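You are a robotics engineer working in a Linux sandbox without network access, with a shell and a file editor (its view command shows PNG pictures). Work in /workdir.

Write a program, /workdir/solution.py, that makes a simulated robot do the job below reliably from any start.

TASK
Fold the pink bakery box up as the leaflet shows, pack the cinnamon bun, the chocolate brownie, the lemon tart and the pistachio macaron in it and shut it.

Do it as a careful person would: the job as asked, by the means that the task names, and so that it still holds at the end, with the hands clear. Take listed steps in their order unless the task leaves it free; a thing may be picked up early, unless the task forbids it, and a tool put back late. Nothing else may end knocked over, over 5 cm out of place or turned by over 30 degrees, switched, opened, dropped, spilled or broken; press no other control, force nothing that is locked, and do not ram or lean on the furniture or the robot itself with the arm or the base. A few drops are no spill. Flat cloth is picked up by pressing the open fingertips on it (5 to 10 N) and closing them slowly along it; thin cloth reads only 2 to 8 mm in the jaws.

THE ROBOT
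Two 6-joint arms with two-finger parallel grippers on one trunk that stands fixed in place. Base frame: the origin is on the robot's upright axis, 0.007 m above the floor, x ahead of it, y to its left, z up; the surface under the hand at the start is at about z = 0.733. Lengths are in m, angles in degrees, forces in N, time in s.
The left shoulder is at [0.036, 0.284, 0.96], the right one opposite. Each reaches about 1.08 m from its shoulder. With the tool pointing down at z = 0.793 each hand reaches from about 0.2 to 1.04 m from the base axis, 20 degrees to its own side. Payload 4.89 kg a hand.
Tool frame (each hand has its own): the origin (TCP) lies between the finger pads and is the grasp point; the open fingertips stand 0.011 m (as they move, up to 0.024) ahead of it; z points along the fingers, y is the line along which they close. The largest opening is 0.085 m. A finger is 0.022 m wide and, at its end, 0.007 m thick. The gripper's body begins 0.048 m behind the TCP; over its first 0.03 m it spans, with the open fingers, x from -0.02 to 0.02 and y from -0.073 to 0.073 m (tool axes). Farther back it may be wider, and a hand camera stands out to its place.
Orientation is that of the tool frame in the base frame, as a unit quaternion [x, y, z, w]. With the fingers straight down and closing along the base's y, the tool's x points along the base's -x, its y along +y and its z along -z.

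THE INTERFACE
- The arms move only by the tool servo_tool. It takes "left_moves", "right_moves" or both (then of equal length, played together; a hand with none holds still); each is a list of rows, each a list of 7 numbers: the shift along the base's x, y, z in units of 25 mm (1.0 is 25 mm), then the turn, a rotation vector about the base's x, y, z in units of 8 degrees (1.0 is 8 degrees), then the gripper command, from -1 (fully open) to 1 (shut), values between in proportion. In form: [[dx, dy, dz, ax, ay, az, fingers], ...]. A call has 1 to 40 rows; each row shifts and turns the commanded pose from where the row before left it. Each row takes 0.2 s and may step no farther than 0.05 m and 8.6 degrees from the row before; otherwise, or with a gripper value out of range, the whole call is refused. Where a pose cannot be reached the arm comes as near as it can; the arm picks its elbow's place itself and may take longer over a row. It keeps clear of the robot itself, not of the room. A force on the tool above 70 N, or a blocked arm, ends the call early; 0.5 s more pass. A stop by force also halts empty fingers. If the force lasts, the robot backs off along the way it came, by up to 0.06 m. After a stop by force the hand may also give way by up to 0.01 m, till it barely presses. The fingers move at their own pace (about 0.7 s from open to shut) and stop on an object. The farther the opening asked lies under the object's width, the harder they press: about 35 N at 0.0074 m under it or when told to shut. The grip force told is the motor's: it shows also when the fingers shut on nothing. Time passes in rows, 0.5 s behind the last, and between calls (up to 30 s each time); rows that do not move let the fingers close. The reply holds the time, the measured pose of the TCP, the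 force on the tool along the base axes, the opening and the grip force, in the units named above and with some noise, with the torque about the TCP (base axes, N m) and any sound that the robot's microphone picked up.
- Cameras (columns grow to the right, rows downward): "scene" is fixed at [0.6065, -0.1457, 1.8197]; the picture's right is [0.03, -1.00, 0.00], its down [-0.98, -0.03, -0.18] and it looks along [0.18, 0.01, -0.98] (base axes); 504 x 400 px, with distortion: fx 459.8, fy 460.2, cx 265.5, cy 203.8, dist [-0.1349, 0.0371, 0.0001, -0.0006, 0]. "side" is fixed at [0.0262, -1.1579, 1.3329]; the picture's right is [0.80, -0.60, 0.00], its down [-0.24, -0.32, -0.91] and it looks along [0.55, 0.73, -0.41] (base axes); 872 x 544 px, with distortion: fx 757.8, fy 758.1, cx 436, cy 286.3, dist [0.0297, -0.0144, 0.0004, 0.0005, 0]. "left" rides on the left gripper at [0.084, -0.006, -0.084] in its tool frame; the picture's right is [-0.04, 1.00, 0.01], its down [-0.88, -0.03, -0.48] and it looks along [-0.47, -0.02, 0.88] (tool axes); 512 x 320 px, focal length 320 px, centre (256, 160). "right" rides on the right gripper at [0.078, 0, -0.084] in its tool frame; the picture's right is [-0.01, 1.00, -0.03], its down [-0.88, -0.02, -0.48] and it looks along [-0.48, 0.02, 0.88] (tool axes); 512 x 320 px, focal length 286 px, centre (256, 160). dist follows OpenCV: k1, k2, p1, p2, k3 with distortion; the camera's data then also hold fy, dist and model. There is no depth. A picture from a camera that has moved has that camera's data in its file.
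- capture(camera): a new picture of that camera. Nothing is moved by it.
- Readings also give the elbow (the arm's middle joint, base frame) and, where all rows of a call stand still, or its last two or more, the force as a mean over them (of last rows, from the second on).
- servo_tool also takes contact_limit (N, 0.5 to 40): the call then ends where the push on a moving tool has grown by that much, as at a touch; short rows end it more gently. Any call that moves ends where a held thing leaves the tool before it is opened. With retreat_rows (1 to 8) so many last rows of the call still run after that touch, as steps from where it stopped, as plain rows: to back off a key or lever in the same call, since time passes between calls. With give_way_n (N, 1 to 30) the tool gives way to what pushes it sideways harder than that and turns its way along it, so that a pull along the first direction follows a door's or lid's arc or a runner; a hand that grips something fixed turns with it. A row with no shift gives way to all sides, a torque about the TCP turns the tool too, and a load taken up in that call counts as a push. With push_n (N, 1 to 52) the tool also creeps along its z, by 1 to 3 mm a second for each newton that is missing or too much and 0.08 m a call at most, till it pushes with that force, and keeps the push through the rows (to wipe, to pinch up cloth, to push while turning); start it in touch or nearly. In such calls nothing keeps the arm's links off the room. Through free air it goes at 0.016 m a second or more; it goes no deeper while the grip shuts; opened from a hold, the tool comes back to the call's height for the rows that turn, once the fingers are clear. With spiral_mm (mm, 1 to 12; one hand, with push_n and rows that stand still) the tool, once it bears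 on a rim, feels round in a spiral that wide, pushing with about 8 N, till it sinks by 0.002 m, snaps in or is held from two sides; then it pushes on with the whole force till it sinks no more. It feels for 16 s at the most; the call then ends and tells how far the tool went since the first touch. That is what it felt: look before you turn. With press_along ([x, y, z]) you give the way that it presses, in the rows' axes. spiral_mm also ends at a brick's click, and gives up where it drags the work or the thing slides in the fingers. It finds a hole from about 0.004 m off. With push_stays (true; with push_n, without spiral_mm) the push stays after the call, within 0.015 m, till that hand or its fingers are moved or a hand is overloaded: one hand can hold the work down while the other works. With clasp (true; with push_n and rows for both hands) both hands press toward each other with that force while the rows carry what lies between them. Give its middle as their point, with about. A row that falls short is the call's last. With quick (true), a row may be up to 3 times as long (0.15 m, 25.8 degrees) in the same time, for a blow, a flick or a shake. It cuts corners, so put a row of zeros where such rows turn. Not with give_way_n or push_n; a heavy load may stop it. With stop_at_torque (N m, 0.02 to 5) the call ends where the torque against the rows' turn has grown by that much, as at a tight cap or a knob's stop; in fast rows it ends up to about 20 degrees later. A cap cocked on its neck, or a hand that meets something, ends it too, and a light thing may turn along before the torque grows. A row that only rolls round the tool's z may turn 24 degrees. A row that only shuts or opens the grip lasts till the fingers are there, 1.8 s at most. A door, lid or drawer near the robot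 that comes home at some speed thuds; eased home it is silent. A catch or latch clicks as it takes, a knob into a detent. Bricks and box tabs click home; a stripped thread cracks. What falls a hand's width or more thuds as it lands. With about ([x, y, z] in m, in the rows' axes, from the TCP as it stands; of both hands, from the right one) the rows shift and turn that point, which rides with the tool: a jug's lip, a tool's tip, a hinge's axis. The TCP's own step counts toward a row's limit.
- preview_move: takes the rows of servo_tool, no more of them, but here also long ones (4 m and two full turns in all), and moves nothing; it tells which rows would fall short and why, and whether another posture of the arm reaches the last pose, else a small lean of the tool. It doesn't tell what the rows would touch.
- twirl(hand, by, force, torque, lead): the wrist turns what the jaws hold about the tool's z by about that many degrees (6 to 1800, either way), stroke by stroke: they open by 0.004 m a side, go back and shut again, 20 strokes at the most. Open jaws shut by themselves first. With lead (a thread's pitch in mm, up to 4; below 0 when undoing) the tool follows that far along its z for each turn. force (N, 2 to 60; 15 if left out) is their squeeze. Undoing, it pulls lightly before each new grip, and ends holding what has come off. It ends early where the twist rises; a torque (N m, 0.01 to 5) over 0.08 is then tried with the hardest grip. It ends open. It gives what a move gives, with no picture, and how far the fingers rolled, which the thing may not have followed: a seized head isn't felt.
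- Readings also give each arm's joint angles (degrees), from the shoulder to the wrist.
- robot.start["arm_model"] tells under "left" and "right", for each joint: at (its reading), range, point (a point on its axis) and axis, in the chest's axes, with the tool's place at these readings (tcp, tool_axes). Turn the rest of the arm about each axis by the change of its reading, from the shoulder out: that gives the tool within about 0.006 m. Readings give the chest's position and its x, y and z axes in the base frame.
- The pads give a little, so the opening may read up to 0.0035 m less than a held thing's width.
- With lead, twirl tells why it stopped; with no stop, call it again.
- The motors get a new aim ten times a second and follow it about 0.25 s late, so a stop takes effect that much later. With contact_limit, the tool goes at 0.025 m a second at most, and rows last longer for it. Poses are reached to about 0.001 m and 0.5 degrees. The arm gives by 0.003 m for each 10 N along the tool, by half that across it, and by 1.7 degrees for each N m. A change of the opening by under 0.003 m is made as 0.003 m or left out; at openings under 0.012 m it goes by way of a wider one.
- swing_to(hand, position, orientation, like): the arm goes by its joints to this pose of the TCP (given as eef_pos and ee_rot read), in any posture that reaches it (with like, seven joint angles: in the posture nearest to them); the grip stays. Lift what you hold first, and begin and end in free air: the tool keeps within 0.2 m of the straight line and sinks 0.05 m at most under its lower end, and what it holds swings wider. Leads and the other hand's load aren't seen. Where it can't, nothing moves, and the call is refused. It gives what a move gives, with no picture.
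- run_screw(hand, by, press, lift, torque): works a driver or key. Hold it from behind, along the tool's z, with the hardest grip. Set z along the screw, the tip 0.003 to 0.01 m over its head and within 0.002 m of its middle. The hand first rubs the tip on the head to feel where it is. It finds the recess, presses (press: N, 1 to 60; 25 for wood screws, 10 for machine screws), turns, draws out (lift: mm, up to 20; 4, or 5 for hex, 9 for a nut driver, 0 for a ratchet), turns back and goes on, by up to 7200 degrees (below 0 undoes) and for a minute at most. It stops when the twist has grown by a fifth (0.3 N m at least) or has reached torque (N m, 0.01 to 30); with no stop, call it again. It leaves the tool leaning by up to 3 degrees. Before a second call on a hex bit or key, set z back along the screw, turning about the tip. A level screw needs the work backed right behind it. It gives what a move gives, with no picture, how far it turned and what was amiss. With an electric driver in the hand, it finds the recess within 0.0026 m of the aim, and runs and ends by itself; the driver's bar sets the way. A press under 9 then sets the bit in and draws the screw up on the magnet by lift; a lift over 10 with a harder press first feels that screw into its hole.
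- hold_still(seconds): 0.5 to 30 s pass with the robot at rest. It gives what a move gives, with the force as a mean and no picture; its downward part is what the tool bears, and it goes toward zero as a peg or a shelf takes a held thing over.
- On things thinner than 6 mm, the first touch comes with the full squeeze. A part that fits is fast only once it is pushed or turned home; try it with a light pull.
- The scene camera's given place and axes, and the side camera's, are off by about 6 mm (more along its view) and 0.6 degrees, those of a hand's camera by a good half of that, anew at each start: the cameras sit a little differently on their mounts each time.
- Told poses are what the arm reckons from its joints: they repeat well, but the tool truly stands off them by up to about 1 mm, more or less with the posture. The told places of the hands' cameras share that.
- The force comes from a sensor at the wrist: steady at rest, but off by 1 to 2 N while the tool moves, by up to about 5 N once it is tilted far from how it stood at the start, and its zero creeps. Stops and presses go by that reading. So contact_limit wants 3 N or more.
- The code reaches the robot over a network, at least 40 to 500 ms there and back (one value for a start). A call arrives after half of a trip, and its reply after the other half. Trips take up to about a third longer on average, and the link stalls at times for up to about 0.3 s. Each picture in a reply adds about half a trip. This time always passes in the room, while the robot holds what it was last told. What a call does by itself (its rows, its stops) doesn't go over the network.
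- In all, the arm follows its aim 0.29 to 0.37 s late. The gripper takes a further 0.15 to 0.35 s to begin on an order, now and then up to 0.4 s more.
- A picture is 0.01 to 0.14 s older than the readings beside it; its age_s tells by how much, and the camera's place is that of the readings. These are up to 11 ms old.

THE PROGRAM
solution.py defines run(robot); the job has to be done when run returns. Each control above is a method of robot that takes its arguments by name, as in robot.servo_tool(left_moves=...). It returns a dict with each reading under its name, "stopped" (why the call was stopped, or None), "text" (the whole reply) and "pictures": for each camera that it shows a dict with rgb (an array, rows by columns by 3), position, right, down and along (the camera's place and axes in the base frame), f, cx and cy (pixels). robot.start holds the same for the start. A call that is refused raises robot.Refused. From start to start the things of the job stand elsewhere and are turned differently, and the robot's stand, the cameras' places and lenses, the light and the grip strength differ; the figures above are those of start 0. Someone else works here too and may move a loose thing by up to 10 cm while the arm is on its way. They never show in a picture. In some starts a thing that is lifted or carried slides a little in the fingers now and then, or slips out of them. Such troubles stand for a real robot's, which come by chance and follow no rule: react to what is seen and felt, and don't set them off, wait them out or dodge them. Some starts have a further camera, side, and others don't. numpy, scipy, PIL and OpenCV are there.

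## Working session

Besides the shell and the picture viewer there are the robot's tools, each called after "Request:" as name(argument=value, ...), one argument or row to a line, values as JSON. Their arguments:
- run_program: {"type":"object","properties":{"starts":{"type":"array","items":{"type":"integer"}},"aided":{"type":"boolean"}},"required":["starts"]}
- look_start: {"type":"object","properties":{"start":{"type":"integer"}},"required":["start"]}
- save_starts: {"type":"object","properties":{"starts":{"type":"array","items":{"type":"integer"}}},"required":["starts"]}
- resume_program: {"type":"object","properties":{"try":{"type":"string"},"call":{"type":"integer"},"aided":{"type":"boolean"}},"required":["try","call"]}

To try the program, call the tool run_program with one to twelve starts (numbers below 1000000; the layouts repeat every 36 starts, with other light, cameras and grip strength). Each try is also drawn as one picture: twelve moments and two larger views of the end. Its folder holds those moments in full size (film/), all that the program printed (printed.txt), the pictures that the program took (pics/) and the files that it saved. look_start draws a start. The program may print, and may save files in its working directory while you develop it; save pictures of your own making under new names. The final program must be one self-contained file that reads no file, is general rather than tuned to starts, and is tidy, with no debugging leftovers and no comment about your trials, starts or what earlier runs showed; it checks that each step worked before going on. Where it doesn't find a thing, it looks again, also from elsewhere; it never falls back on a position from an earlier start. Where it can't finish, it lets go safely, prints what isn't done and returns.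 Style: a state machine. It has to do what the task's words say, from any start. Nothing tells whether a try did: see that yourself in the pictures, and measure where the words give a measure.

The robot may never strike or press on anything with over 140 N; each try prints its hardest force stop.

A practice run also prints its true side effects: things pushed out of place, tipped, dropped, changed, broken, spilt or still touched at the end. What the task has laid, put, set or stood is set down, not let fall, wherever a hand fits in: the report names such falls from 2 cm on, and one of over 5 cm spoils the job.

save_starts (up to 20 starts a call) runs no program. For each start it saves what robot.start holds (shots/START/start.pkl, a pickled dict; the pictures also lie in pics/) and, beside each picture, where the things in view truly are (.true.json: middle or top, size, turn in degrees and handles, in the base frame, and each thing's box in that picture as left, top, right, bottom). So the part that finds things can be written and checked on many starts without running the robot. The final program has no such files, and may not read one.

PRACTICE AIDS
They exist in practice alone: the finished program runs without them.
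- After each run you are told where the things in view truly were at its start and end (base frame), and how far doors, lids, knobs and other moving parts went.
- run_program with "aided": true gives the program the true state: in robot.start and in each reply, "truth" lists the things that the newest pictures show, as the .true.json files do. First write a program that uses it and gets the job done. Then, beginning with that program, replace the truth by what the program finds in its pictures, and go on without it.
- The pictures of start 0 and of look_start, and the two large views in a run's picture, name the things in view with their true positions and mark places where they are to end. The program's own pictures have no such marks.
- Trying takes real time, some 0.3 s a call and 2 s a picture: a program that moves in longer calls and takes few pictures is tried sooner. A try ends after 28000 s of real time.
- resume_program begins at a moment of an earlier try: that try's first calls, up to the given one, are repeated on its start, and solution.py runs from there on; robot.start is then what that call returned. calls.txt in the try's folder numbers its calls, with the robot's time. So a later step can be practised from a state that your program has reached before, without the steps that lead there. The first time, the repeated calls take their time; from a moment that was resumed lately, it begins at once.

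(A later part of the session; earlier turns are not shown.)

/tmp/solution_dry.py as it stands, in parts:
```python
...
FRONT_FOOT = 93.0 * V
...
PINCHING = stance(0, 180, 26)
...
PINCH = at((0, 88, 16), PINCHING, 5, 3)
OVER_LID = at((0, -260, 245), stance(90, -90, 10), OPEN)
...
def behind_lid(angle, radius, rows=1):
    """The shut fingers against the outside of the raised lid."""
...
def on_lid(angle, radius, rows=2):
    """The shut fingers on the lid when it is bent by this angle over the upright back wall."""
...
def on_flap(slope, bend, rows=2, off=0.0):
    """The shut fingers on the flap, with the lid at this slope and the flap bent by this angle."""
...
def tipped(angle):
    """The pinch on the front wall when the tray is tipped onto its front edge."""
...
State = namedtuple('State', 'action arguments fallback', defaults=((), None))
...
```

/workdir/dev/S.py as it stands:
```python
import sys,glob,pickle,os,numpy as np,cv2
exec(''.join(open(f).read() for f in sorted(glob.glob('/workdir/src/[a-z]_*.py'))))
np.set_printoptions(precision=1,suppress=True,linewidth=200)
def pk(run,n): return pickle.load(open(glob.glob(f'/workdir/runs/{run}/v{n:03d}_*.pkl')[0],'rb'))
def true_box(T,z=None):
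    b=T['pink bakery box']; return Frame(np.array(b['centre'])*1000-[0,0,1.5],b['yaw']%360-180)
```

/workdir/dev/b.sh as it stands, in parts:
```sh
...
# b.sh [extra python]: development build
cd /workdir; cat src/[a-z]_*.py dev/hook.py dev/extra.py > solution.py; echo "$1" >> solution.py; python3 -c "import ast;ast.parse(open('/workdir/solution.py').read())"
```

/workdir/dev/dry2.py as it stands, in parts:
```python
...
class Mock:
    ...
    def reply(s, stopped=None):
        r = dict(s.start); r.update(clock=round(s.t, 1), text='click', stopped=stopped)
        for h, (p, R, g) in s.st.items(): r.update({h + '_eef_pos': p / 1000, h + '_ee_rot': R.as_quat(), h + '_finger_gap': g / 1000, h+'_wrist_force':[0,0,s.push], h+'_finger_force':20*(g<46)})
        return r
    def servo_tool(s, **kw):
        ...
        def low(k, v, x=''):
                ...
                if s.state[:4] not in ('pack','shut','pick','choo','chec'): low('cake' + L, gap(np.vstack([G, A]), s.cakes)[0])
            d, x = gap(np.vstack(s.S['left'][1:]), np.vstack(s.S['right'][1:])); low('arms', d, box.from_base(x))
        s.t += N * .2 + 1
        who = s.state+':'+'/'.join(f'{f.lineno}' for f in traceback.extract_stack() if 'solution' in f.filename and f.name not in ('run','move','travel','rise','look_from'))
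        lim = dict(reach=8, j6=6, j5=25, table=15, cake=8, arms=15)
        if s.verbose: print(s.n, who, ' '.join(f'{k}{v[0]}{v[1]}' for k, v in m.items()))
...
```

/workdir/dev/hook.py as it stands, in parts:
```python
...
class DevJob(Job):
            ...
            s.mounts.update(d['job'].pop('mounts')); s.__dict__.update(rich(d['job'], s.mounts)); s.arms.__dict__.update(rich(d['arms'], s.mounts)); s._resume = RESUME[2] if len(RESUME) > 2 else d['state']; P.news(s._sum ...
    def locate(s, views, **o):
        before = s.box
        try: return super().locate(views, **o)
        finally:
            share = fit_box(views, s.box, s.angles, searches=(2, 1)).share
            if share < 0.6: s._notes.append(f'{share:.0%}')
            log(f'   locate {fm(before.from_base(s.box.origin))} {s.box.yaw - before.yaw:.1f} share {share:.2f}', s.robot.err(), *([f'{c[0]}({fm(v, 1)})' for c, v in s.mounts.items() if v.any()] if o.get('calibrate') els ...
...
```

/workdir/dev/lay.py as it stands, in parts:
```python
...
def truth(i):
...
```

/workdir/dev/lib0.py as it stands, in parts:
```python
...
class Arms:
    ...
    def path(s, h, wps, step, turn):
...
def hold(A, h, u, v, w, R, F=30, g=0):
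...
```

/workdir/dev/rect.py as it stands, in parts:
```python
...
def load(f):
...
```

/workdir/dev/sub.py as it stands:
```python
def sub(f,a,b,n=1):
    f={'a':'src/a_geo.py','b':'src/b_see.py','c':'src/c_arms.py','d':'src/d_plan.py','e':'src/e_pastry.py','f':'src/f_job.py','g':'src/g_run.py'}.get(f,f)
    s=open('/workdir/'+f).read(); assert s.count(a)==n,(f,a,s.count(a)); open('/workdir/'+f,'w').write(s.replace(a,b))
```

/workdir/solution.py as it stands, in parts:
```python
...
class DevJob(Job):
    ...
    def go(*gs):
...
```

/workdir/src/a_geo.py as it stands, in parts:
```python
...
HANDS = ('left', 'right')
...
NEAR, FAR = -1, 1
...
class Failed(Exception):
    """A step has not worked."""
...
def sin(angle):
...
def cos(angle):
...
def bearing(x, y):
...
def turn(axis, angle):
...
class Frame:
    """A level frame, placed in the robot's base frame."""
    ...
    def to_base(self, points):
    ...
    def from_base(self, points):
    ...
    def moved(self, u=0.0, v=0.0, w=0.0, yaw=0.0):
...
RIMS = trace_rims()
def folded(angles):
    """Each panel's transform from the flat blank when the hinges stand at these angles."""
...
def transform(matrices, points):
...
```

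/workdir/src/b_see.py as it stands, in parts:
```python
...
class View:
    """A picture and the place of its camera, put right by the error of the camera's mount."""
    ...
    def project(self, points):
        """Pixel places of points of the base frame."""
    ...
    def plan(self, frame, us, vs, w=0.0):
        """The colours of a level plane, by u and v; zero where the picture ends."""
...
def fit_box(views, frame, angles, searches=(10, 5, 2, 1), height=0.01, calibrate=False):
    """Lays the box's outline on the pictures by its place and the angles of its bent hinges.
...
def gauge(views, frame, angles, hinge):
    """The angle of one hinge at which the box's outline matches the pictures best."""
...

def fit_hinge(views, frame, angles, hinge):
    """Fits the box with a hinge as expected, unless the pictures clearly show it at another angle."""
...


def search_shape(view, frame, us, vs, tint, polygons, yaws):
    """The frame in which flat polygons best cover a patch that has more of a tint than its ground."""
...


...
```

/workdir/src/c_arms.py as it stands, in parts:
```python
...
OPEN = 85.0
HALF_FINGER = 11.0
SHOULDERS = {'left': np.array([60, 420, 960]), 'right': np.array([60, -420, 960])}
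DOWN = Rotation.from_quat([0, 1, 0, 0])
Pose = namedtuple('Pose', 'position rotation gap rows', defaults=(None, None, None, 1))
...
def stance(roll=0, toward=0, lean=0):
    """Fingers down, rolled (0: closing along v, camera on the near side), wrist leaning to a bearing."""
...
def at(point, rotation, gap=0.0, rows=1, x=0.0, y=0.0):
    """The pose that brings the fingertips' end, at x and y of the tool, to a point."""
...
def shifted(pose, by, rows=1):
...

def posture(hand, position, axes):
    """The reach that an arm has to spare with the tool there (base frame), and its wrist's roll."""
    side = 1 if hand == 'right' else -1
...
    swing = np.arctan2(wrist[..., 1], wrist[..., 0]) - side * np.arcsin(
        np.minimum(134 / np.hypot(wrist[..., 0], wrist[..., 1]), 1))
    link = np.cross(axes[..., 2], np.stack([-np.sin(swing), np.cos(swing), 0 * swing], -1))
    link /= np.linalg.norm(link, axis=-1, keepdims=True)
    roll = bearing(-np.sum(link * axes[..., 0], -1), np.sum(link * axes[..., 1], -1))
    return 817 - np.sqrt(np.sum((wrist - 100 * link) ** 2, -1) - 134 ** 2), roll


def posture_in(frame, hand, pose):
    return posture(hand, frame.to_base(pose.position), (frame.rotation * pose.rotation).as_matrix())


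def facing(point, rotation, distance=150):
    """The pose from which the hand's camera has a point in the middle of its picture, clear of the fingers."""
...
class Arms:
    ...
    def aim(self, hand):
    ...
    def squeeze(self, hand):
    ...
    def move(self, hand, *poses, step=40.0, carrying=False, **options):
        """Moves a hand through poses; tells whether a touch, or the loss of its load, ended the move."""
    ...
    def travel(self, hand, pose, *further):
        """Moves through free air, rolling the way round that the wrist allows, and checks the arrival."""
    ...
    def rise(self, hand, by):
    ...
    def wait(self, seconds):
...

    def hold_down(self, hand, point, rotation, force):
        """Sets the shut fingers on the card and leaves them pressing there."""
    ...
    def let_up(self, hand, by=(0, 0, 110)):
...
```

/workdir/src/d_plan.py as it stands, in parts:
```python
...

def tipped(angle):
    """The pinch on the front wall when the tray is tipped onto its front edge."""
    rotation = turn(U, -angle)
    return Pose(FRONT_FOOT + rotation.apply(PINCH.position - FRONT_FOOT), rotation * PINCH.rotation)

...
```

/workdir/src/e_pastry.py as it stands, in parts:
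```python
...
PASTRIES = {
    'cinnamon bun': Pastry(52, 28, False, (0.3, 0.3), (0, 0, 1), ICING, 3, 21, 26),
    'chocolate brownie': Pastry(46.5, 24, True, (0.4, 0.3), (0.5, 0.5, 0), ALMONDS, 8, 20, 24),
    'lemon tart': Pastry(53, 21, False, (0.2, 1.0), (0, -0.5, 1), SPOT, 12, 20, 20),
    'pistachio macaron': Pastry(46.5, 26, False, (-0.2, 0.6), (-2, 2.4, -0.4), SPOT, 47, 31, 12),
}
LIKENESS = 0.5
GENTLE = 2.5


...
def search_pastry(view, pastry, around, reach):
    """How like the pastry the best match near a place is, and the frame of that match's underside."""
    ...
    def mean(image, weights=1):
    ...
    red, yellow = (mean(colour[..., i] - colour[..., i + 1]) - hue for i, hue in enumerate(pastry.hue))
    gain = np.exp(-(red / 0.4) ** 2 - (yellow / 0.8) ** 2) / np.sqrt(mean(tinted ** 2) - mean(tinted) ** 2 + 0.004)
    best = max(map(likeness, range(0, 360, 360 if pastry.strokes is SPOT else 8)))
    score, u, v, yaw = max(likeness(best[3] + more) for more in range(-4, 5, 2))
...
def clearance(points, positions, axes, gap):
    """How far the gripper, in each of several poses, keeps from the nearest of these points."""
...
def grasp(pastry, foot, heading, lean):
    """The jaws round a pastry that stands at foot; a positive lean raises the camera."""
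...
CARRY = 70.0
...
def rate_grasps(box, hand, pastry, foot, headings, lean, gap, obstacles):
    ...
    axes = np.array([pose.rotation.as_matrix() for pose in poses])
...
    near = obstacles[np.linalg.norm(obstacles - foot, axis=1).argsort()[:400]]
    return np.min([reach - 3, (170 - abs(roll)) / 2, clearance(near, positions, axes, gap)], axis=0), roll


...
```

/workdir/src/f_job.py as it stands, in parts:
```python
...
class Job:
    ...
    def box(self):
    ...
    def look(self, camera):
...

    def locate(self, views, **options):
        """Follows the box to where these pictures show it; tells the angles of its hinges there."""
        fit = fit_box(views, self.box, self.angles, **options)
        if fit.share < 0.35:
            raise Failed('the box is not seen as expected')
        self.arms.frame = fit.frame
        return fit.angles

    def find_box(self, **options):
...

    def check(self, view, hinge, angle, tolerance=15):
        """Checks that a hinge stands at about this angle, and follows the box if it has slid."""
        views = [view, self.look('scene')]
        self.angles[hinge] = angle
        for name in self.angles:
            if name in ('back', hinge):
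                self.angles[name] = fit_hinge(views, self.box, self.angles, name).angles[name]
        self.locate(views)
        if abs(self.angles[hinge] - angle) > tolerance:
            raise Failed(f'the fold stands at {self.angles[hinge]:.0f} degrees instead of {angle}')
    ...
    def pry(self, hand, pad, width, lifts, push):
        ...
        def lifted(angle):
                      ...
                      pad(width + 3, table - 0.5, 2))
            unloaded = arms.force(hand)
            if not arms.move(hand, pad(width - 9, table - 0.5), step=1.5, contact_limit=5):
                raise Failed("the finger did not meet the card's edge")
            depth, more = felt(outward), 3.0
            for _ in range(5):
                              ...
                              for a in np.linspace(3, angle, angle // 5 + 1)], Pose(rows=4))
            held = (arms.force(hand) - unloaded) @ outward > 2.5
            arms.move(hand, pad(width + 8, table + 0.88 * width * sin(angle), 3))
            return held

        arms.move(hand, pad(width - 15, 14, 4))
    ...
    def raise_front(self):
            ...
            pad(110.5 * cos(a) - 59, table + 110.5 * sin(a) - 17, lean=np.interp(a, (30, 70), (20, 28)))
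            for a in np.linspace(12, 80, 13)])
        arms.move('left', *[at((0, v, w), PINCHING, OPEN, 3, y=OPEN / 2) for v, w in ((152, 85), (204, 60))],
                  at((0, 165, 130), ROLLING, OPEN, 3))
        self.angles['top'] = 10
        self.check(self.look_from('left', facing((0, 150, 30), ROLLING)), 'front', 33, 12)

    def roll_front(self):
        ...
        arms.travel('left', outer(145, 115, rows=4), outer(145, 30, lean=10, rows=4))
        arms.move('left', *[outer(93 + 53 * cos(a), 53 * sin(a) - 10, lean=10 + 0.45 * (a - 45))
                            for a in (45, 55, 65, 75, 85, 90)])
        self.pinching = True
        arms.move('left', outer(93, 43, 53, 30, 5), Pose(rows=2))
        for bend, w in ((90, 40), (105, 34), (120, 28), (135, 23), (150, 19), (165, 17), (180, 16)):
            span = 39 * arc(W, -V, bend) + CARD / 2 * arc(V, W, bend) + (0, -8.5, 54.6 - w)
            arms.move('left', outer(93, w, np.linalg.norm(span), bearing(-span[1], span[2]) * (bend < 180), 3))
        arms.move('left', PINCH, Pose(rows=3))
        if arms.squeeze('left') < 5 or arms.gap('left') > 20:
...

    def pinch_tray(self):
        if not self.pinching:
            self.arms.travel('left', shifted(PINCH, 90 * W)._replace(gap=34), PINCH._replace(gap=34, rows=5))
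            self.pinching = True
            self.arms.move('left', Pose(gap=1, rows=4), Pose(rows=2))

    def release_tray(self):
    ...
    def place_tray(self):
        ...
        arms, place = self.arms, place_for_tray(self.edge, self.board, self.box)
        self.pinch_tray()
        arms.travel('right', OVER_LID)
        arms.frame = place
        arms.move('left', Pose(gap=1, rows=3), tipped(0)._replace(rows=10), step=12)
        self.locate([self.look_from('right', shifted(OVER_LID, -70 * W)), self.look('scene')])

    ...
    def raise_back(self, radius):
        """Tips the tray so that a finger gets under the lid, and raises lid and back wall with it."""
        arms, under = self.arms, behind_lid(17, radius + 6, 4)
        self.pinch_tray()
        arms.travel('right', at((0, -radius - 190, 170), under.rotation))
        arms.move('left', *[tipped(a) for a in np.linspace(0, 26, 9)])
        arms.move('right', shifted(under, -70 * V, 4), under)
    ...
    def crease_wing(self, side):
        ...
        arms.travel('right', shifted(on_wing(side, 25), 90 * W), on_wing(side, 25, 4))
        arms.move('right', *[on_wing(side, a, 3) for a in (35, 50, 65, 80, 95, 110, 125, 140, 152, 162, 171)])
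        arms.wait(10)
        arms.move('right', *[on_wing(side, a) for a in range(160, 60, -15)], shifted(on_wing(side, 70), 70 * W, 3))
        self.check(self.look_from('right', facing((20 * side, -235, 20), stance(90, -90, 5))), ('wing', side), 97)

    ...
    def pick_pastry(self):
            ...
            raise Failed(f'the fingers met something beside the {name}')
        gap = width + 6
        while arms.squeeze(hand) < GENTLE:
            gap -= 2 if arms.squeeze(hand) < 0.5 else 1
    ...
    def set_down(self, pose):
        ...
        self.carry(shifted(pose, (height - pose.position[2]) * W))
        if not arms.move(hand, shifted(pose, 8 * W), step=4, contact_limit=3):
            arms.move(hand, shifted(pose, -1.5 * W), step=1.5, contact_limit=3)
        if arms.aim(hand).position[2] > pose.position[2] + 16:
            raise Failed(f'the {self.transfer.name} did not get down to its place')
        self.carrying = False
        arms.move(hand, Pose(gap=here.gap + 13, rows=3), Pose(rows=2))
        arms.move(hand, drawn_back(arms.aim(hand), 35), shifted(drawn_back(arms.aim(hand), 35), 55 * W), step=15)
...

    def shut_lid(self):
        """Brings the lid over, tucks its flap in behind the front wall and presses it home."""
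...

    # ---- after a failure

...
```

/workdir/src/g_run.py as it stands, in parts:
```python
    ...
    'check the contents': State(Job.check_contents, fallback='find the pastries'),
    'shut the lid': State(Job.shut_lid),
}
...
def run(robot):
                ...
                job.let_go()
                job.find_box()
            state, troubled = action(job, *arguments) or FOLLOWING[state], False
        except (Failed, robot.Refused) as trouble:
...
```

```bash
cd /workdir/dev && cat kin.py; grep -h -B3 "BW2[67]\|BW34" ../runs/043_start{2,9,24}/log.txt | grep "^#" | cut -c1-150 | tail -22
```

```text
import numpy as np
from scipy.spatial.transform import Rotation as Rot
from scipy.spatial.distance import cdist
def tiplen(g): return 10.6 - 43.4 + np.sqrt(57.15**2 - (g / 2 - 5.3)**2)
def ik(hand, p, R):
    """base frame mm -> dict"""
    s = 1 if hand == 'right' else -1
    M = R.as_matrix(); zt = M[:, 2]; W = p - 242 * zt
    J = np.array([60, -420 * s, 960.]); d = W - J; rho = np.hypot(*d[:2])
    az = np.arctan2(d[1], d[0]) - s * np.arcsin(134 / rho)
    er = np.array([np.cos(az), np.sin(az), 0]); ey = np.array([-np.sin(az), np.cos(az), 0]); el = s * ey
    a5 = np.cross(zt, ey); sing = np.linalg.norm(a5); a5 /= sing
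    P4 = W - 100 * a5; r, z = (P4 - J) @ er, (P4 - J)[2]; D = np.hypot(r, z); Dc = min(D, 816.9)
    e = np.arctan2(z, r) + np.arccos((425**2 + Dc**2 - 392**2) / (2 * 425 * Dc))
    E = J + 425 * (np.cos(e) * er + np.sin(e) * np.array([0, 0, 1]))
    q6 = s * np.degrees(np.arctan2(np.cross(-a5, M[:, 0]) @ zt, -a5 @ M[:, 0]))
    q3 = 180 - np.degrees(np.arccos((425**2 + 392**2 - Dc**2) / (2 * 425 * 392)))
    q2 = 90 - np.degrees(e); q4 = q2 + q3 + np.degrees(np.arctan2(a5[2], a5 @ er))
    return dict(slack=817 - D, q=np.array([s * np.degrees(az), q2, q3, q4, np.degrees(np.arccos(zt @ el)), q6]), J=J, E=E, P4=P4, W=W, el=el, a5=a5, zt=zt)
def seg(a, b, r, n):
    return np.c_[np.linspace(a, b, n), np.full(n, r)]
def box(lo, hi, r):
    ax = [np.linspace(l + r, h - r, max(1, int(np.ceil((h - l - 2 * r) / r)) + 1)) if h - l > 2 * r else [(l + h) / 2] for l, h in zip(lo, hi)]
    P = np.stack(np.meshgrid(*ax), -1).reshape(-1, 3); return np.c_[P, np.full(len(P), r * 1.1)]
def gripper(g):
    t = tiplen(g); S = [seg([0, 0, -120], [0, 0, -150], 38, 3), box([-25, -38, -100], [25, 38, -50], 16), box([62, -22, -122], [106, 22, -78], 14), box([-57, -17, -132], [-30, 17, -83], 10), seg([30, 0, -135], [70, 0, -110], 10, 4)]
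    for s in (-1, 1):
        for x in (-5, 5): S.append(seg([x, s * (g / 2 + 6), t - 6], [x, s * (g / 2 + 7), t - 40], 6.5, 6))
        k = [0, s * (g / 2 + 16), t - 52]; o = [0, s * (52 + g * .1), -72 - g * .2]
        S += [seg(k, o, 14, 5), seg(o, [0, s * 30, -85], 14, 3), seg([0, s * (g / 2 + 5), t - 50], [0, s * 12, -70], 13, 4)]
    return np.vstack(S)
def spheres(hand, p, R, g):
    k = ik(hand, p, R); el = k['el']; G = gripper(g); G[:, :3] = R.apply(G[:, :3]) + p
    P4o = k['P4'] - 127 * el
    A = np.vstack([seg(k['J'] + 138 * el, k['E'] + 138 * el, 58, 12), seg(k['E'] + 150 * el, k['E'], 60, 4), seg(k['E'] + 7 * el, P4o, 45, 12), seg(P4o - 20 * el, k['P4'], 42, 5),
                   seg(k['P4'] - 20 * k['a5'], k['W'], 42, 5), seg(k['W'] - 20 * k['zt'], k['W'] + 90 * k['zt'], 41, 5)])
    return k, G, A
def gap(a, b):
    D = cdist(a[:, :3], b[:, :3]) - a[:, 3:4] - b[:, 3]; i, j = np.unravel_index(D.argmin(), D.shape)
    return D[i, j], (a[i, :3] + b[j, :3]) / 2
if __name__ == '__main__':
    import pickle
    np.set_printoptions(precision=1, suppress=True)
    for i in (0, 5, 22):
        s = pickle.load(open(f'/workdir/shots/{i}/start.pkl', 'rb'))
        for h in ('left', 'right'):
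            k = ik(h, np.array(s[h + '_eef_pos']) * 1000, Rot.from_quat(s[h + '_ee_rot'])); print(k['q'], s[h + '_joint angles'], k['E'] + 7 * k['el'], s[h + '_elbow'])
#448 1168s R(-64,308,79) F(-1,-1,-1) g36/3    brownie(-64,308,82)
#449 1172s R(33,36,79) F(-1,-1,0) g36/3    brownie(33,35,83)
#450 1176s R(34,36,21) F(-1,-1,0) g36/3   BW29 brownie(34,37,24)
#451 1179s R(33,36,12) F(-1,-1,1) g36/3 STOP   BW26 brownie(34,36,16)
#455 1188s right  
#336 845s R(-38,250,79) F(2,0,-1) g49/4    macaron(-38,251,83)
#337 849s R(33,36,80) F(2,1,-1) g49/3    macaron(33,37,83)
#338 853s R(33,36,21) F(2,0,-2) g49/3   BW29 macaron(33,37,24)
#339 855s R(33,36,13) F(2,0,0) g49/3 STOP   BW27 macaron(33,37,16)
#343 864s right  
#348 932s R(112,284,81) F(0,1,1) g46/6    macaron(112,283,83)
#349 936s R(33,35,80) F(0,1,2) g46/7    macaron(34,35,83)
#350 940s R(33,35,22) F(0,1,2) g46/6    macaron(34,35,25)
#351 942s R(33,35,14) F(0,1,4) g46/7   BW34 macaron(34,35,16)
#355 951s right  
```

```bash
cd /workdir/dev && export OMP_NUM_THREADS=1 && cat > t12.py <<'EOF'
"""pastry scores on saved run pictures"""
from S import *
from multiprocessing import Pool
D=[(f,pickle.load(open(f,'rb'))) for f in sorted(glob.glob('/workdir/runs/'+sys.argv[1]+'/v*.pkl'))]; D=[(f,d) for f,d in D if 'pastr' in d['state'] or 'cont' in d['state']]
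def one(n):
    out={}; ims=[]; P=PASTRIES[n]
    for f,d in D:
        v=View(d['camera'],d['picture'],d['mounts']); t=d['T'][n]; c=np.array(t['centre'])*1000; foot=c-[0,0,t['size'][2]*500]; px=v.project(c[None])[0]; k='scene' if v.camera=='scene' else 'hand'
        if c[2]<500: continue
        s,p=search_pastry(v,P,Frame(foot),15); e=np.linalg.norm((p.origin-foot)[:2]); vis=(k=='scene' and d['state']=='find_pastries') or (k=='hand' and 110<px[0]<400 and 40<px[1]<230)
        if vis:
            out.setdefault(k,[]).append((s,e)); a=np.arange(-40,40,.7); im=np.exp(v.plan(Frame(foot),a,a,P.level))-12
            if k=='hand': ims.append((s,np.uint8(np.clip(im,0,255))[...,::-1]))
        if d['state']=='find_pastries':
            v.colour=v.colour.copy(); cv2.circle(v.colour,(int(px[0]),int(px[1])),int(34*v.picture['f']/np.linalg.norm(c-v.position)),(4,4,4),-1) if abs(px).max()<900 else 0
            out.setdefault(k+' false',[]).append((-search_pastry(v,P,Frame(*d['box']).moved(0,170,12),300)[0],0))
    return n+''.join(f'\n  {k} {len(x)}: '+' '.join(f'{abs(a)*100:.0f}' for a,b in sorted(x)[:10])+f' med {abs(np.median(x,0)[0]):.2f} err {np.percentile([b for a,b in x],(50,90,100))}' for k,x in sorted(out.items())),np.hstack([i[1] for i in sorted(ims,key=lambda i:i[0])[:20:2]])
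R=Pool(2).map(one,list(PASTRIES)); print('\n'.join(r[0] for r in R)); cv2.imwrite('/workdir/v/a.png',np.vstack([r[1] for r in R]))
EOF
python3 t12.py '043*'
```

```text
cinnamon bun
  hand 39: 54 58 60 65 65 67 67 67 67 67 med 0.71 err [1.4 2.2 3. ]
  hand false 26: 53 51 51 51 47 44 43 43 42 42 med 0.42 err [0. 0. 0.]
  scene 13: 47 48 48 49 58 62 64 65 66 68 med 0.64 err [3.  5.7 5.7]
  scene false 13: 50 50 49 49 46 43 43 43 43 43 med 0.43 err [0. 0. 0.]
chocolate brownie
  hand 41: 29 30 31 71 76 76 77 77 78 78 med 0.83 err [ 1.4  3.2 18. ]
  hand false 36: 41 41 41 40 40 39 39 39 39 39 med 0.37 err [0. 0. 0.]
  scene 15: 69 70 70 72 72 76 76 77 77 77 med 0.77 err [4.1 4.5 4.5]
  scene false 15: 47 44 43 42 42 42 42 41 41 41 med 0.41 err [0. 0. 0.]
lemon tart
  hand 49: 46 46 46 63 67 68 68 69 69 71 med 0.78 err [1.4 2.9 3.2]
  hand false 36: 35 34 32 31 30 29 27 27 24 22 med 0.19 err [0. 0. 0.]
  scene 15: 60 65 70 71 71 73 74 74 75 78 med 0.74 err [3.6 5.8 5.8]
  scene false 15: 25 24 23 23 23 23 23 22 22 22 med 0.22 err [0. 0. 0.]
pistachio macaron
  hand 42: 33 42 50 53 54 54 58 58 59 59 med 0.68 err [2.2 7.  8.9]
  hand false 36: 27 26 25 24 24 24 24 19 17 14 med 0.10 err [0. 0. 0.]
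  scene 15: 35 48 49 50 51 51 57 58 68 72 med 0.58 err [3.  3.8 4. ]
  scene false 15: 32 32 32 11 3 3 3 2 1 1 med 0.02 err [0. 0. 0.]
```

View /workdir/v/a.png

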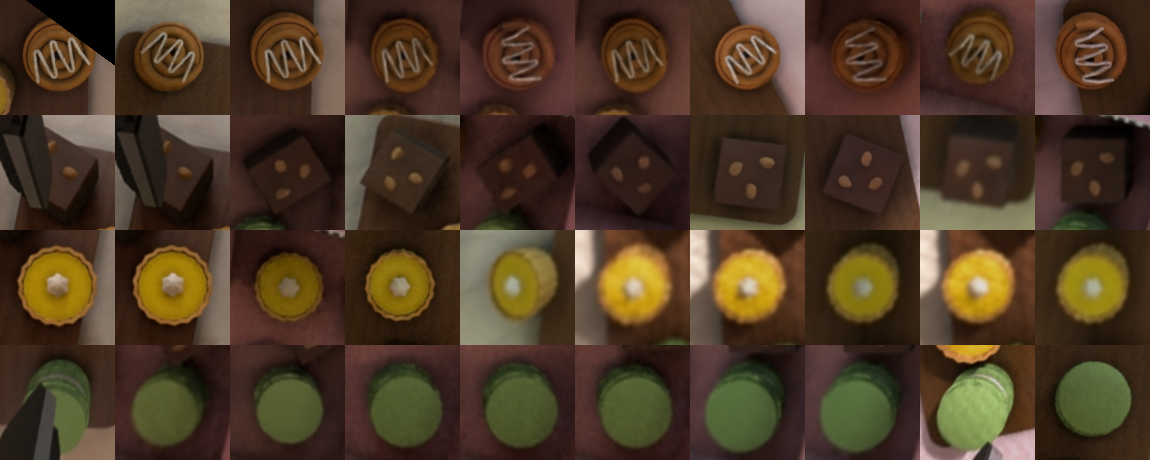

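```bash
cd /workdir/dev && export OMP_NUM_THREADS=1 && python3 - <<'EOF'
from S import *
os.chdir('/workdir'); sys.path.insert(0,'dev'); from lay import truth
L=[]
for f in sorted(glob.glob('/workdir/runs/0[34][38]*/v*.pkl')):
    d=pickle.load(open(f,'rb'))
    if 'state' in d and (d['state'][:4] in('pack','choo')): L.append((View(d['camera'],d['picture'],d['mounts']),d['T']))
for i in range(36):
    st=pickle.load(open(f'/workdir/shots/{i}/start.pkl','rb')); L+=[(View(h,st['pictures'][h],{h:np.zeros(6)}),truth(i)) for h in HANDS+('scene',)]
a=np.arange(-20,21.); disc=np.hypot(a,a[:,None])<20
for n,P in PASTRIES.items():
    H=[]
    for v,T in L:
        t=T[n]; c=np.array(t['centre'])*1000; px=v.project(c[None])[0]
        if v.camera!='scene' and not(110<px[0]<400 and 40<px[1]<230): continue
        s,p=search_pastry(v,P,Frame(c-[0,0,t['size'][2]*500]),25); a=np.arange(-P.radius,P.radius+1.); m=v.plan(p,a,a,P.level)[np.hypot(a,a[:,None])<P.radius].mean(0)
        if s>.35: H.append((m[0]-m[1],m[1]-m[2]))
    print(n,len(H),P.hue,np.percentile(H,(0,5,50,95,100),axis=0).T*10)
EOF
```

```text
cinnamon bun 79 (0.3, 0.3) [[1.7 2.4 3.4 4.5 4.7]
 [1.4 2.4 3.7 5.2 5.5]]
chocolate brownie 80 (0.4, 0.3) [[2.3 3.1 4.  4.7 4.8]
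 [1.2 1.3 2.5 3.5 4. ]]
lemon tart 80 (0.2, 1.0) [[ 0.4  1.5  2.3  3.2  3.9]
 [ 4.2  6.3  9.8 14.9 16.3]]
pistachio macaron 65 (-0.2, 0.6) [[-1.6 -1.2 -0.3  0.8  1.4]
 [ 3.6  4.   4.9  6.   6.2]]
```

```bash
cd /workdir/dev && export OMP_NUM_THREADS=1 && python3 - <<'EOF'
from sub import sub
# pastry hues
sub('e',"(0.3, 0.3), (0, 0, 1)","(0.34, 0.37), (0, 0, 1)"); sub('e',"(0.4, 0.3), (0.5","(0.4, 0.25), (0.5"); sub('e',"(0.2, 1.0)","(0.23, 1.05)"); sub('e',"(-0.2, 0.6)","(-0.03, 0.5)")
sub('e',"""    gain = np.exp(-(red / 0.4) ** 2 - (yellow / 0.8) ** 2) / np.sqrt(mean(tinted ** 2) - mean(tinted) ** 2 + 0.004)
""","""    gain = np.exp(-(red / 0.4) ** 2 - (yellow / (0.25 + pastry.hue[1])) ** 2)
    gain /= np.sqrt(mean(tinted ** 2) - mean(tinted) ** 2 + 0.004)
""")
sub('e',"GENTLE = 2.5\n","")
# hinge fit
s=open('../src/b_see.py').read(); a=s.index('def fit_hinge'); b=s.index('def search_shape')
open('../src/b_see.py','w').write(s[:a]+'''def fit_fold(views, frame, angles, hinge, angle):
    """Fits the box with a hinge folded to an angle, unless the pictures clearly show it unmoved or elsewhere."""
    def fit(guess):
        guesses = {**angles, hinge: guess}
        if 'back' in angles and hinge != 'back':
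            guesses['back'] = gauge(views, frame, guesses, 'back')
        return fit_box(views, frame, guesses)

    expected = fit(angle)
    others = map(fit, (angles.get(hinge, 0), gauge(views, expected.frame, expected.angles, hinge)))
    return max(expected._replace(support=expected.support + 8), *others, key=lambda option: option.support)


'''+s[b:])
sub('f','''    def locate(self, views, **options):
        """Follows the box to where these pictures show it; tells the angles of its hinges there."""
        fit = fit_box(views, self.box, self.angles, **options)
        if fit.share < 0.35:
            raise Failed('the box is not seen as expected')
        self.arms.frame = fit.frame
        return fit.angles
''','''    def follow(self, fit):
        if fit.share < 0.35:
            raise Failed('the box is not seen as expected')
        self.arms.frame = fit.frame

    def locate(self, views, **options):
        self.follow(fit_box(views, self.box, self.angles, **options))
''')
sub('f','''        views = [view, self.look('scene')]
        self.angles[hinge] = angle
        for name in self.angles:
            if name in ('back', hinge):
                self.angles[name] = fit_hinge(views, self.box, self.angles, name).angles[name]
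        self.locate(views)
''','''        fit = fit_fold([view, self.look('scene')], self.box, self.angles, hinge, angle)
        self.follow(fit)
        self.angles.update({name: fit.angles[name] for name in fit.angles if name in ('back', hinge)})
''')
sub('f','''    def check(self''','''    def find_box_again(self):
        self.locate([self.find_box(), self.look_over('left')])
        self.park('left')

    def check(self''')
sub('g',"""                job.find_box()
""","""                if state != 'find the blank':
                    job.find_box_again()
""")
# pry and front
sub('f',"""            held = (arms.force(hand) - unloaded) @ outward > 2.5
            arms.move(hand, pad(width + 8, table + 0.88 * width * sin(angle), 3))
            return held
""","""            loaded = arms.force(hand)
            arms.move(hand, pad(width + 8, table + 0.88 * width * sin(angle), 3))
            return np.linalg.norm(loaded - arms.force(hand)) > 2
""")
sub('f',"pad(width - 9, table - 0.5)","pad(width - 14, table - 0.5)")
sub('f',"np.linspace(12, 80, 13)","np.linspace(12, 86, 14)")
sub('f',"self.angles['top'] = 10","self.angles['top'] = 18")
sub('f',"'front', 33, 12)","'front', 32, 12)")
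sub('f',"lean=10 + 0.45 * (a - 45)","lean=10 + 0.7 * (a - 45)")
sub('f',"outer(93, 43, 53, 30, 5), Pose(rows=2))","outer(93, 43, 50, 41, 5), Pose(rows=2), outer(93, 43, 46, 28, 3))")
sub('f',"""            arms.move('left', outer(93, w, np.linalg.norm(span), bearing(-span[1], span[2]) * (bend < 180), 3))
""","""            gap, lean = min(np.linalg.norm(span), 46), bearing(-span[1], span[2]) * (bend < 180)
            arms.move('left', outer(93, w, gap, lean, 3))
            if arms.squeeze('left') > 15 and arms.gap('left') > 35:
                raise Failed('the wall has jammed in the jaws')
""")
# pinch
sub('d','''def tipped(angle):
    """The pinch on the front wall when the tray is tipped onto its front edge."""
    rotation = turn(U, -angle)
    return Pose(FRONT_FOOT + rotation.apply(PINCH.position - FRONT_FOOT), rotation * PINCH.rotation)''','''def tipped(pinch, angle):
    """The pinch on the front wall when the tray is tipped onto its front edge."""
    rotation = turn(U, -angle)
    return Pose(FRONT_FOOT + rotation.apply(pinch.position - FRONT_FOOT), rotation * pinch.rotation)''')
sub('f','''    def pinch_tray(self):
        if not self.pinching:
            self.arms.travel('left', shifted(PINCH, 90 * W)._replace(gap=34), PINCH._replace(gap=34, rows=5))
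            self.pinching = True
            self.arms.move('left', Pose(gap=1, rows=4), Pose(rows=2))
''','''    def pinch_tray(self, press=0):
        """Holds the tray by its front wall, bearing down by so many mm; returns the pose of the hold."""
        arms = self.arms
        if not self.pinching:
            arms.travel('left', shifted(PINCH, 90 * W)._replace(gap=34), PINCH._replace(gap=34, rows=5))
            self.pinching = True
        pinch = Pose(np.r_[arms.aim('left').position[:2], PINCH.position[2]], arms.aim('left').rotation, 1, 3)
        arms.move('left', shifted(pinch, -press * W, 3))
        return pinch
''')
sub('f','''        self.pinch_tray()
        arms.travel('right', OVER_LID)
        arms.frame = place
        arms.move('left', Pose(gap=1, rows=3), tipped(0)._replace(rows=10), step=12)
''','''        pinch = self.pinch_tray()
        arms.travel('right', OVER_LID)
        arms.frame = place
        arms.move('left', pinch._replace(rows=10), step=12)
''')
sub('f','''        arms, under = self.arms, behind_lid(17, radius + 6, 4)
        self.pinch_tray()
''','''        arms, pinch, under = self.arms, self.pinch_tray(), behind_lid(17, radius + 6, 4)
''')
sub('f',"tipped(a)","tipped(pinch, a)",2)
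sub('f',"""        self.pinch_tray()
        arms.move('left', shifted(tipped(0), -8 * W, 3))
""","""        self.pinch_tray(7)
""",2)
sub('f',"152, 162, 171)","152, 164, 175)")
sub('f',"('wing', side), 97)","('wing', side), 100, 12)")
# gripping
sub('c','''HALF_FINGER = 11.0
''','''HALF_FINGER = 11.0
TOUCHING, HOLDING_GENTLY = 0.5, 2.0
''')
sub('c','''    def hold_down(self''','''    def steady_squeeze(self, hand):
        """The grip force, which jitters on soft things, as the middle one of three readings."""
        forces = [self.squeeze(hand)]
        while len(forces) < 3 and (max(forces) > TOUCHING / 2 or self.reading['stopped']):
            self.move(hand, Pose(), carrying=True)
            forces.append(self.squeeze(hand))
        return np.median(forces)

    def grip_gently(self, hand, narrowest):
        """Closes the jaws until they just hold something, and tells whether they do.

        The jaws make no step under 3 mm, so each small step goes by way of a wider opening.
        """
        force = self.steady_squeeze(hand)
        while force < HOLDING_GENTLY and self.aims[hand].gap > narrowest:
            gap, step = self.aims[hand].gap, 1.5
            if force > TOUCHING:
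                narrowest, step = max(narrowest, gap - 5.5), 1
            self.move(hand, Pose(gap=gap + 3.1), Pose(gap=gap - step), carrying=True)
            force = self.steady_squeeze(hand)
        return force > TOUCHING

    def carry(self, hand, pose):
        """Moves what the jaws hold gently, taking a loose hold in; tells whether it is still held."""
        for _ in range(4):
            stopped = self.move(hand, pose._replace(gap=None), step=15, carrying=True)
            if self.steady_squeeze(hand) < TOUCHING:
                self.move(hand, Pose(gap=self.aims[hand].gap - 3.1), carrying=True)
                if self.steady_squeeze(hand) < TOUCHING:
                    return False
            if not stopped:
                return True
        raise Failed(f'the {hand} arm keeps being stopped')

    def hold_down(self''')
s=open('../src/f_job.py').read(); a=s.index('        gap = width + 6\n'); b=s.index('        if not arms.move(hand, shifted(pose, 8 * W)')
open('../src/f_job.py','w').write(s[:a]+'''        arms.move(hand, Pose(gap=width + 5, rows=3))
        self.carrying = arms.grip_gently(hand, width - 15)
        if not self.carrying:
            arms.move(hand, around)
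            raise Failed(f'the {name} is not between the jaws')

    def set_down(self, pose):
        """Carries the pastry over the walls to a place, lowers it until it stands and lets go."""
        arms, name, hand = self.arms, self.transfer.name, self.transfer.hand
        pose, height = pose._replace(gap=None), grasp(PASTRIES[name], CARRY * W, 0, self.transfer.lean).position[2]
        for end in (arms.aim(hand), pose):
            self.carrying = arms.carry(hand, shifted(end, (height - end.position[2]) * W, 6))
            if not self.carrying:
                raise Failed(f'the {name} has slipped out of the jaws')
'''+s[b:])
sub('f',"f'the {self.transfer.name} did not","f'the {name} did not")
sub('f',"here.gap + 13","arms.aim(hand).gap + 13")
# planner with the wrist
s=open('../src/c_arms.py').read(); a=s.index('def posture(hand'); b=s.index('def posture_in')
open('../src/c_arms.py','w').write(s[:a]+'''def posture(hand, position, axes):
    """With the tool there (base frame): the arm's spare reach, its wrist's roll and its wrist's three joints."""
    side = 1 if hand == 'right' else -1
    wrist = position - 242 * axes[..., 2] - SHOULDERS[hand]
    swing = np.arctan2(wrist[..., 1], wrist[..., 0]) - side * np.arcsin(
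        np.minimum(134 / np.hypot(wrist[..., 0], wrist[..., 1]), 1))
    across = np.stack([-np.sin(swing), np.cos(swing), 0 * swing], -1)
    link = np.cross(axes[..., 2], across)
    link /= np.linalg.norm(link, axis=-1, keepdims=True)
    roll = bearing(-np.sum(link * axes[..., 0], -1), np.sum(link * axes[..., 1], -1))
    joints = np.array([wrist, wrist - 100 * link, wrist - 100 * link - 134 * side * across])
    return 817 - np.linalg.norm(joints[2], axis=-1), roll, joints + SHOULDERS[hand]


'''+s[b:])
sub('e','''    reach, roll = posture(hand, box.to_base(positions + 90 * W), box.rotation.as_matrix() @ axes)
    near = obstacles[np.linalg.norm(obstacles - foot, axis=1).argsort()[:400]]
    return np.min([reach - 3, (170 - abs(roll)) / 2, clearance(near, positions, axes, gap)], axis=0), roll
''','''    reach, roll, joints = posture(hand, box.to_base(positions + 90 * W), box.rotation.as_matrix() @ axes)
    room = [cdist(box.from_base(joint) - 90 * W, obstacles).min(axis=1) / 3 - 18 for joint in joints]
    return np.min([reach - 3, (170 - abs(roll)) / 2, clearance(obstacles, positions, axes, gap), *room], axis=0), roll
''')
# shutting
s=open('../src/f_job.py').read(); a=s.index('    def shut_lid'); b=s.index('    # ---- after a failure')
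open('../src/f_job.py','w').write(s[:a]+'''    def lower_lid(self):
        """Brings the lid over with the right hand and leaves that hand on it."""
        arms, holding = self.arms, stance(-90, 100, 45)
        if self.angles['back'] + self.angles['lid'] > 130:
            arms.travel('right', shifted(on_lid(45, 128), 60 * W), on_lid(45, 128, 3), on_lid(64, 128, 4))
            return
        arms.hold_down('left', (0, 82, 65), holding, 12)
        arms.travel('right', behind_lid(55, 330), behind_lid(35, 300), behind_lid(22, 270), behind_lid(22, 203, 3))
        arms.move('right', *[behind_lid(a, 203) for a in np.linspace(29, 90, 9)])
        arms.move('right', *[on_lid(a, np.interp(a, (0, 70), (145, 128))) for a in (10, 20, 30, 40, 50, 58, 64)])
        arms.let_up('left', (0, 12, 16))
        arms.move('left', at((0, 150, 85), holding, rows=3))

    def shut_lid(self):
        """Tucks the flap in while the right hand props the back wall, and presses the lid home."""
        arms = self.arms

        def prop(v, w, rows):
            return at((0, v, w), stance(90, -90, 30), rows=rows, x=-HALF_FINGER)

        arms.travel('left', at((0, 150, 150), on_flap(26, 47).rotation, rows=3),
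                    on_flap(26, 47, 3, 25), on_flap(26, 50, 3), on_flap(25, 56))
        arms.move('right', shifted(arms.aim('right'), (0, -15, 25), 2), prop(-116, 90, 4), prop(-112, 46, 3),
                  prop(-97.5, 46, 3))
        arms.move('left', *[shifted(on_flap(slope, bend), -deeper * V, 3) for slope, bend, deeper in (
            (24, 65, 3), (23, 80, 4), (22, 92, 5), (20, 103, 6), (16, 104, 6), (13, 102, 6), (11, 98, 7))])
        arms.move('right', prop(-104, 46, 2), prop(-104, 90, 2), on_lid(68, 110, 4))
        unloaded = arms.force('right')[2]
        for angle in (78, 82, 86, 90, 91.5):
            arms.move('right', on_lid(angle, 110, 3))
            if angle == 78:
                arms.move('left', *[shifted(arms.aim('left'), way, 3) for way in ((0, 40, 15), (0, 50, 70))])
            if arms.force('right')[2] > unloaded + 10:
                break
        arms.wait(10)
        arms.rise('right', 120)
        self.park('right')
        self.angles.update({'back': 90, 'lid': 55, 'flap': 87, ('wing', NEAR): 92, ('wing', FAR): 92})
        self.check(self.look_from('left', facing((0, 0, 70), PINCHING, 230)), 'lid', 92, 6)
        self.park('left')

'''+s[b:])
sub('g',"""    'shut the lid': State(Job.shut_lid),""","""    'lower the lid': State(Job.lower_lid),
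    'shut the lid': State(Job.shut_lid, fallback='lower the lid'),""")
sub('dev/hook.py',"""    def locate(s, views, **o):
        before = s.box
        try: return super().locate(views, **o)
        finally:
            share = fit_box(views, s.box, s.angles, searches=(2, 1)).share
""","""    def follow(s, fit):
        before = s.box; o = dict(calibrate='blank' in s.robot.state)
        try: return super().follow(fit)
        finally:
            share = fit.share
""")
sub('dev/dry2.py',"20*(g<46)","20*(g<30)+3*(g<46)")
sub('dev/dry2.py',"""            d, x = gap(np""","""                if 'pastry' in s.state or 'contents' in s.state:
                    w=S.transform(S.folded(s.job.angles)[S.RIMS.panel],S.RIMS.point)[::3]; w=box.to_base(w[w[:,2]>15]); low('box'+L,gap(np.vstack([G,A]),np.c_[w,0*w[:,0]])[0])
            d, x = gap(np""")
sub('dev/dry2.py',"arms=15)","arms=15, box=1)")
EOF
time python3 dry2.py | tail -30; python3 t12.py '043*' | sed 's/err \[0. 0. 0.\]//'; python3 t11.py '043*' -n bend
```

```text
calls 483 time 1186
reachL pack the pastry:1256/1252  n=5 2:-2 16:0 4:1 9:4 21:7
reachL choose a pastry:1210  n=1 6:-2
reachL pick the pastry up:1230  n=2 9:5 6:7
j6L choose a pastry:1210  n=1 9:4
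j6L pick the pastry up:1229  n=1 9:3
j6L pack the pastry:1256/1243/537  n=1 9:3
boxL pack the pastry:1256/1251  n=2 9:-1 30:-1
reachR choose a pastry:1210  n=1 22:-3
reachR pick the pastry up:1229  n=1 22:6
reachL raise the front wall:1027  n=1 24:7
cinnamon bun
  hand 39: 55 60 61 66 67 69 69 69 69 69 med 0.73 err [1.4 2.2 3. ]
  hand false 26: 46 43 42 42 41 41 41 41 41 41 med 0.40 
  scene 13: 48 49 49 55 60 64 65 68 70 70 med 0.65 err [3.  5.7 5.7]
  scene false 13: 46 46 46 44 44 44 43 42 42 42 med 0.43 
chocolate brownie
  hand 41: 29 30 31 71 76 76 76 76 77 78 med 0.83 err [ 1.4  3.2 18. ]
  hand false 36: 39 38 38 38 37 37 37 37 37 36 med 0.34 
  scene 15: 69 70 70 72 72 73 74 74 77 77 med 0.74 err [4.1 4.5 4.5]
  scene false 15: 44 41 41 41 41 40 40 39 39 38 med 0.39 
lemon tart
  hand 49: 68 70 70 70 74 75 76 77 77 78 med 0.84 err [1.4 2.4 3. ]
  hand false 36: 41 40 37 36 36 35 34 31 31 31 med 0.27 
  scene 15: 67 68 73 74 74 75 75 75 78 81 med 0.75 err [3.6 5.8 5.8]
  scene false 15: 36 35 35 35 35 34 33 33 33 32 med 0.33 
pistachio macaron
  hand 42: 50 67 68 68 68 69 69 75 75 75 med 0.80 err [2.  7.  9.4]
  hand false 36: 40 40 39 39 38 37 37 25 22 21 med 0.19 
  scene 15: 61 76 76 77 77 78 82 83 89 89 med 0.83 err [3.  3.8 4. ]
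  scene false 15: 42 41 41 16 7 6 6 3 2 2 med 0.03 
bend_near_wing 50/0 5/0 47/0 50/0 40/0 49/0
bend_far_wing 0/0 -5/0 -4/0 -3/0 0/0 -5/0
bend_flap 2/1 2/1 2/1 1/1 2/1 2/1
real	1m53.290s
user	3m18.388s
sys	0m5.635s
```

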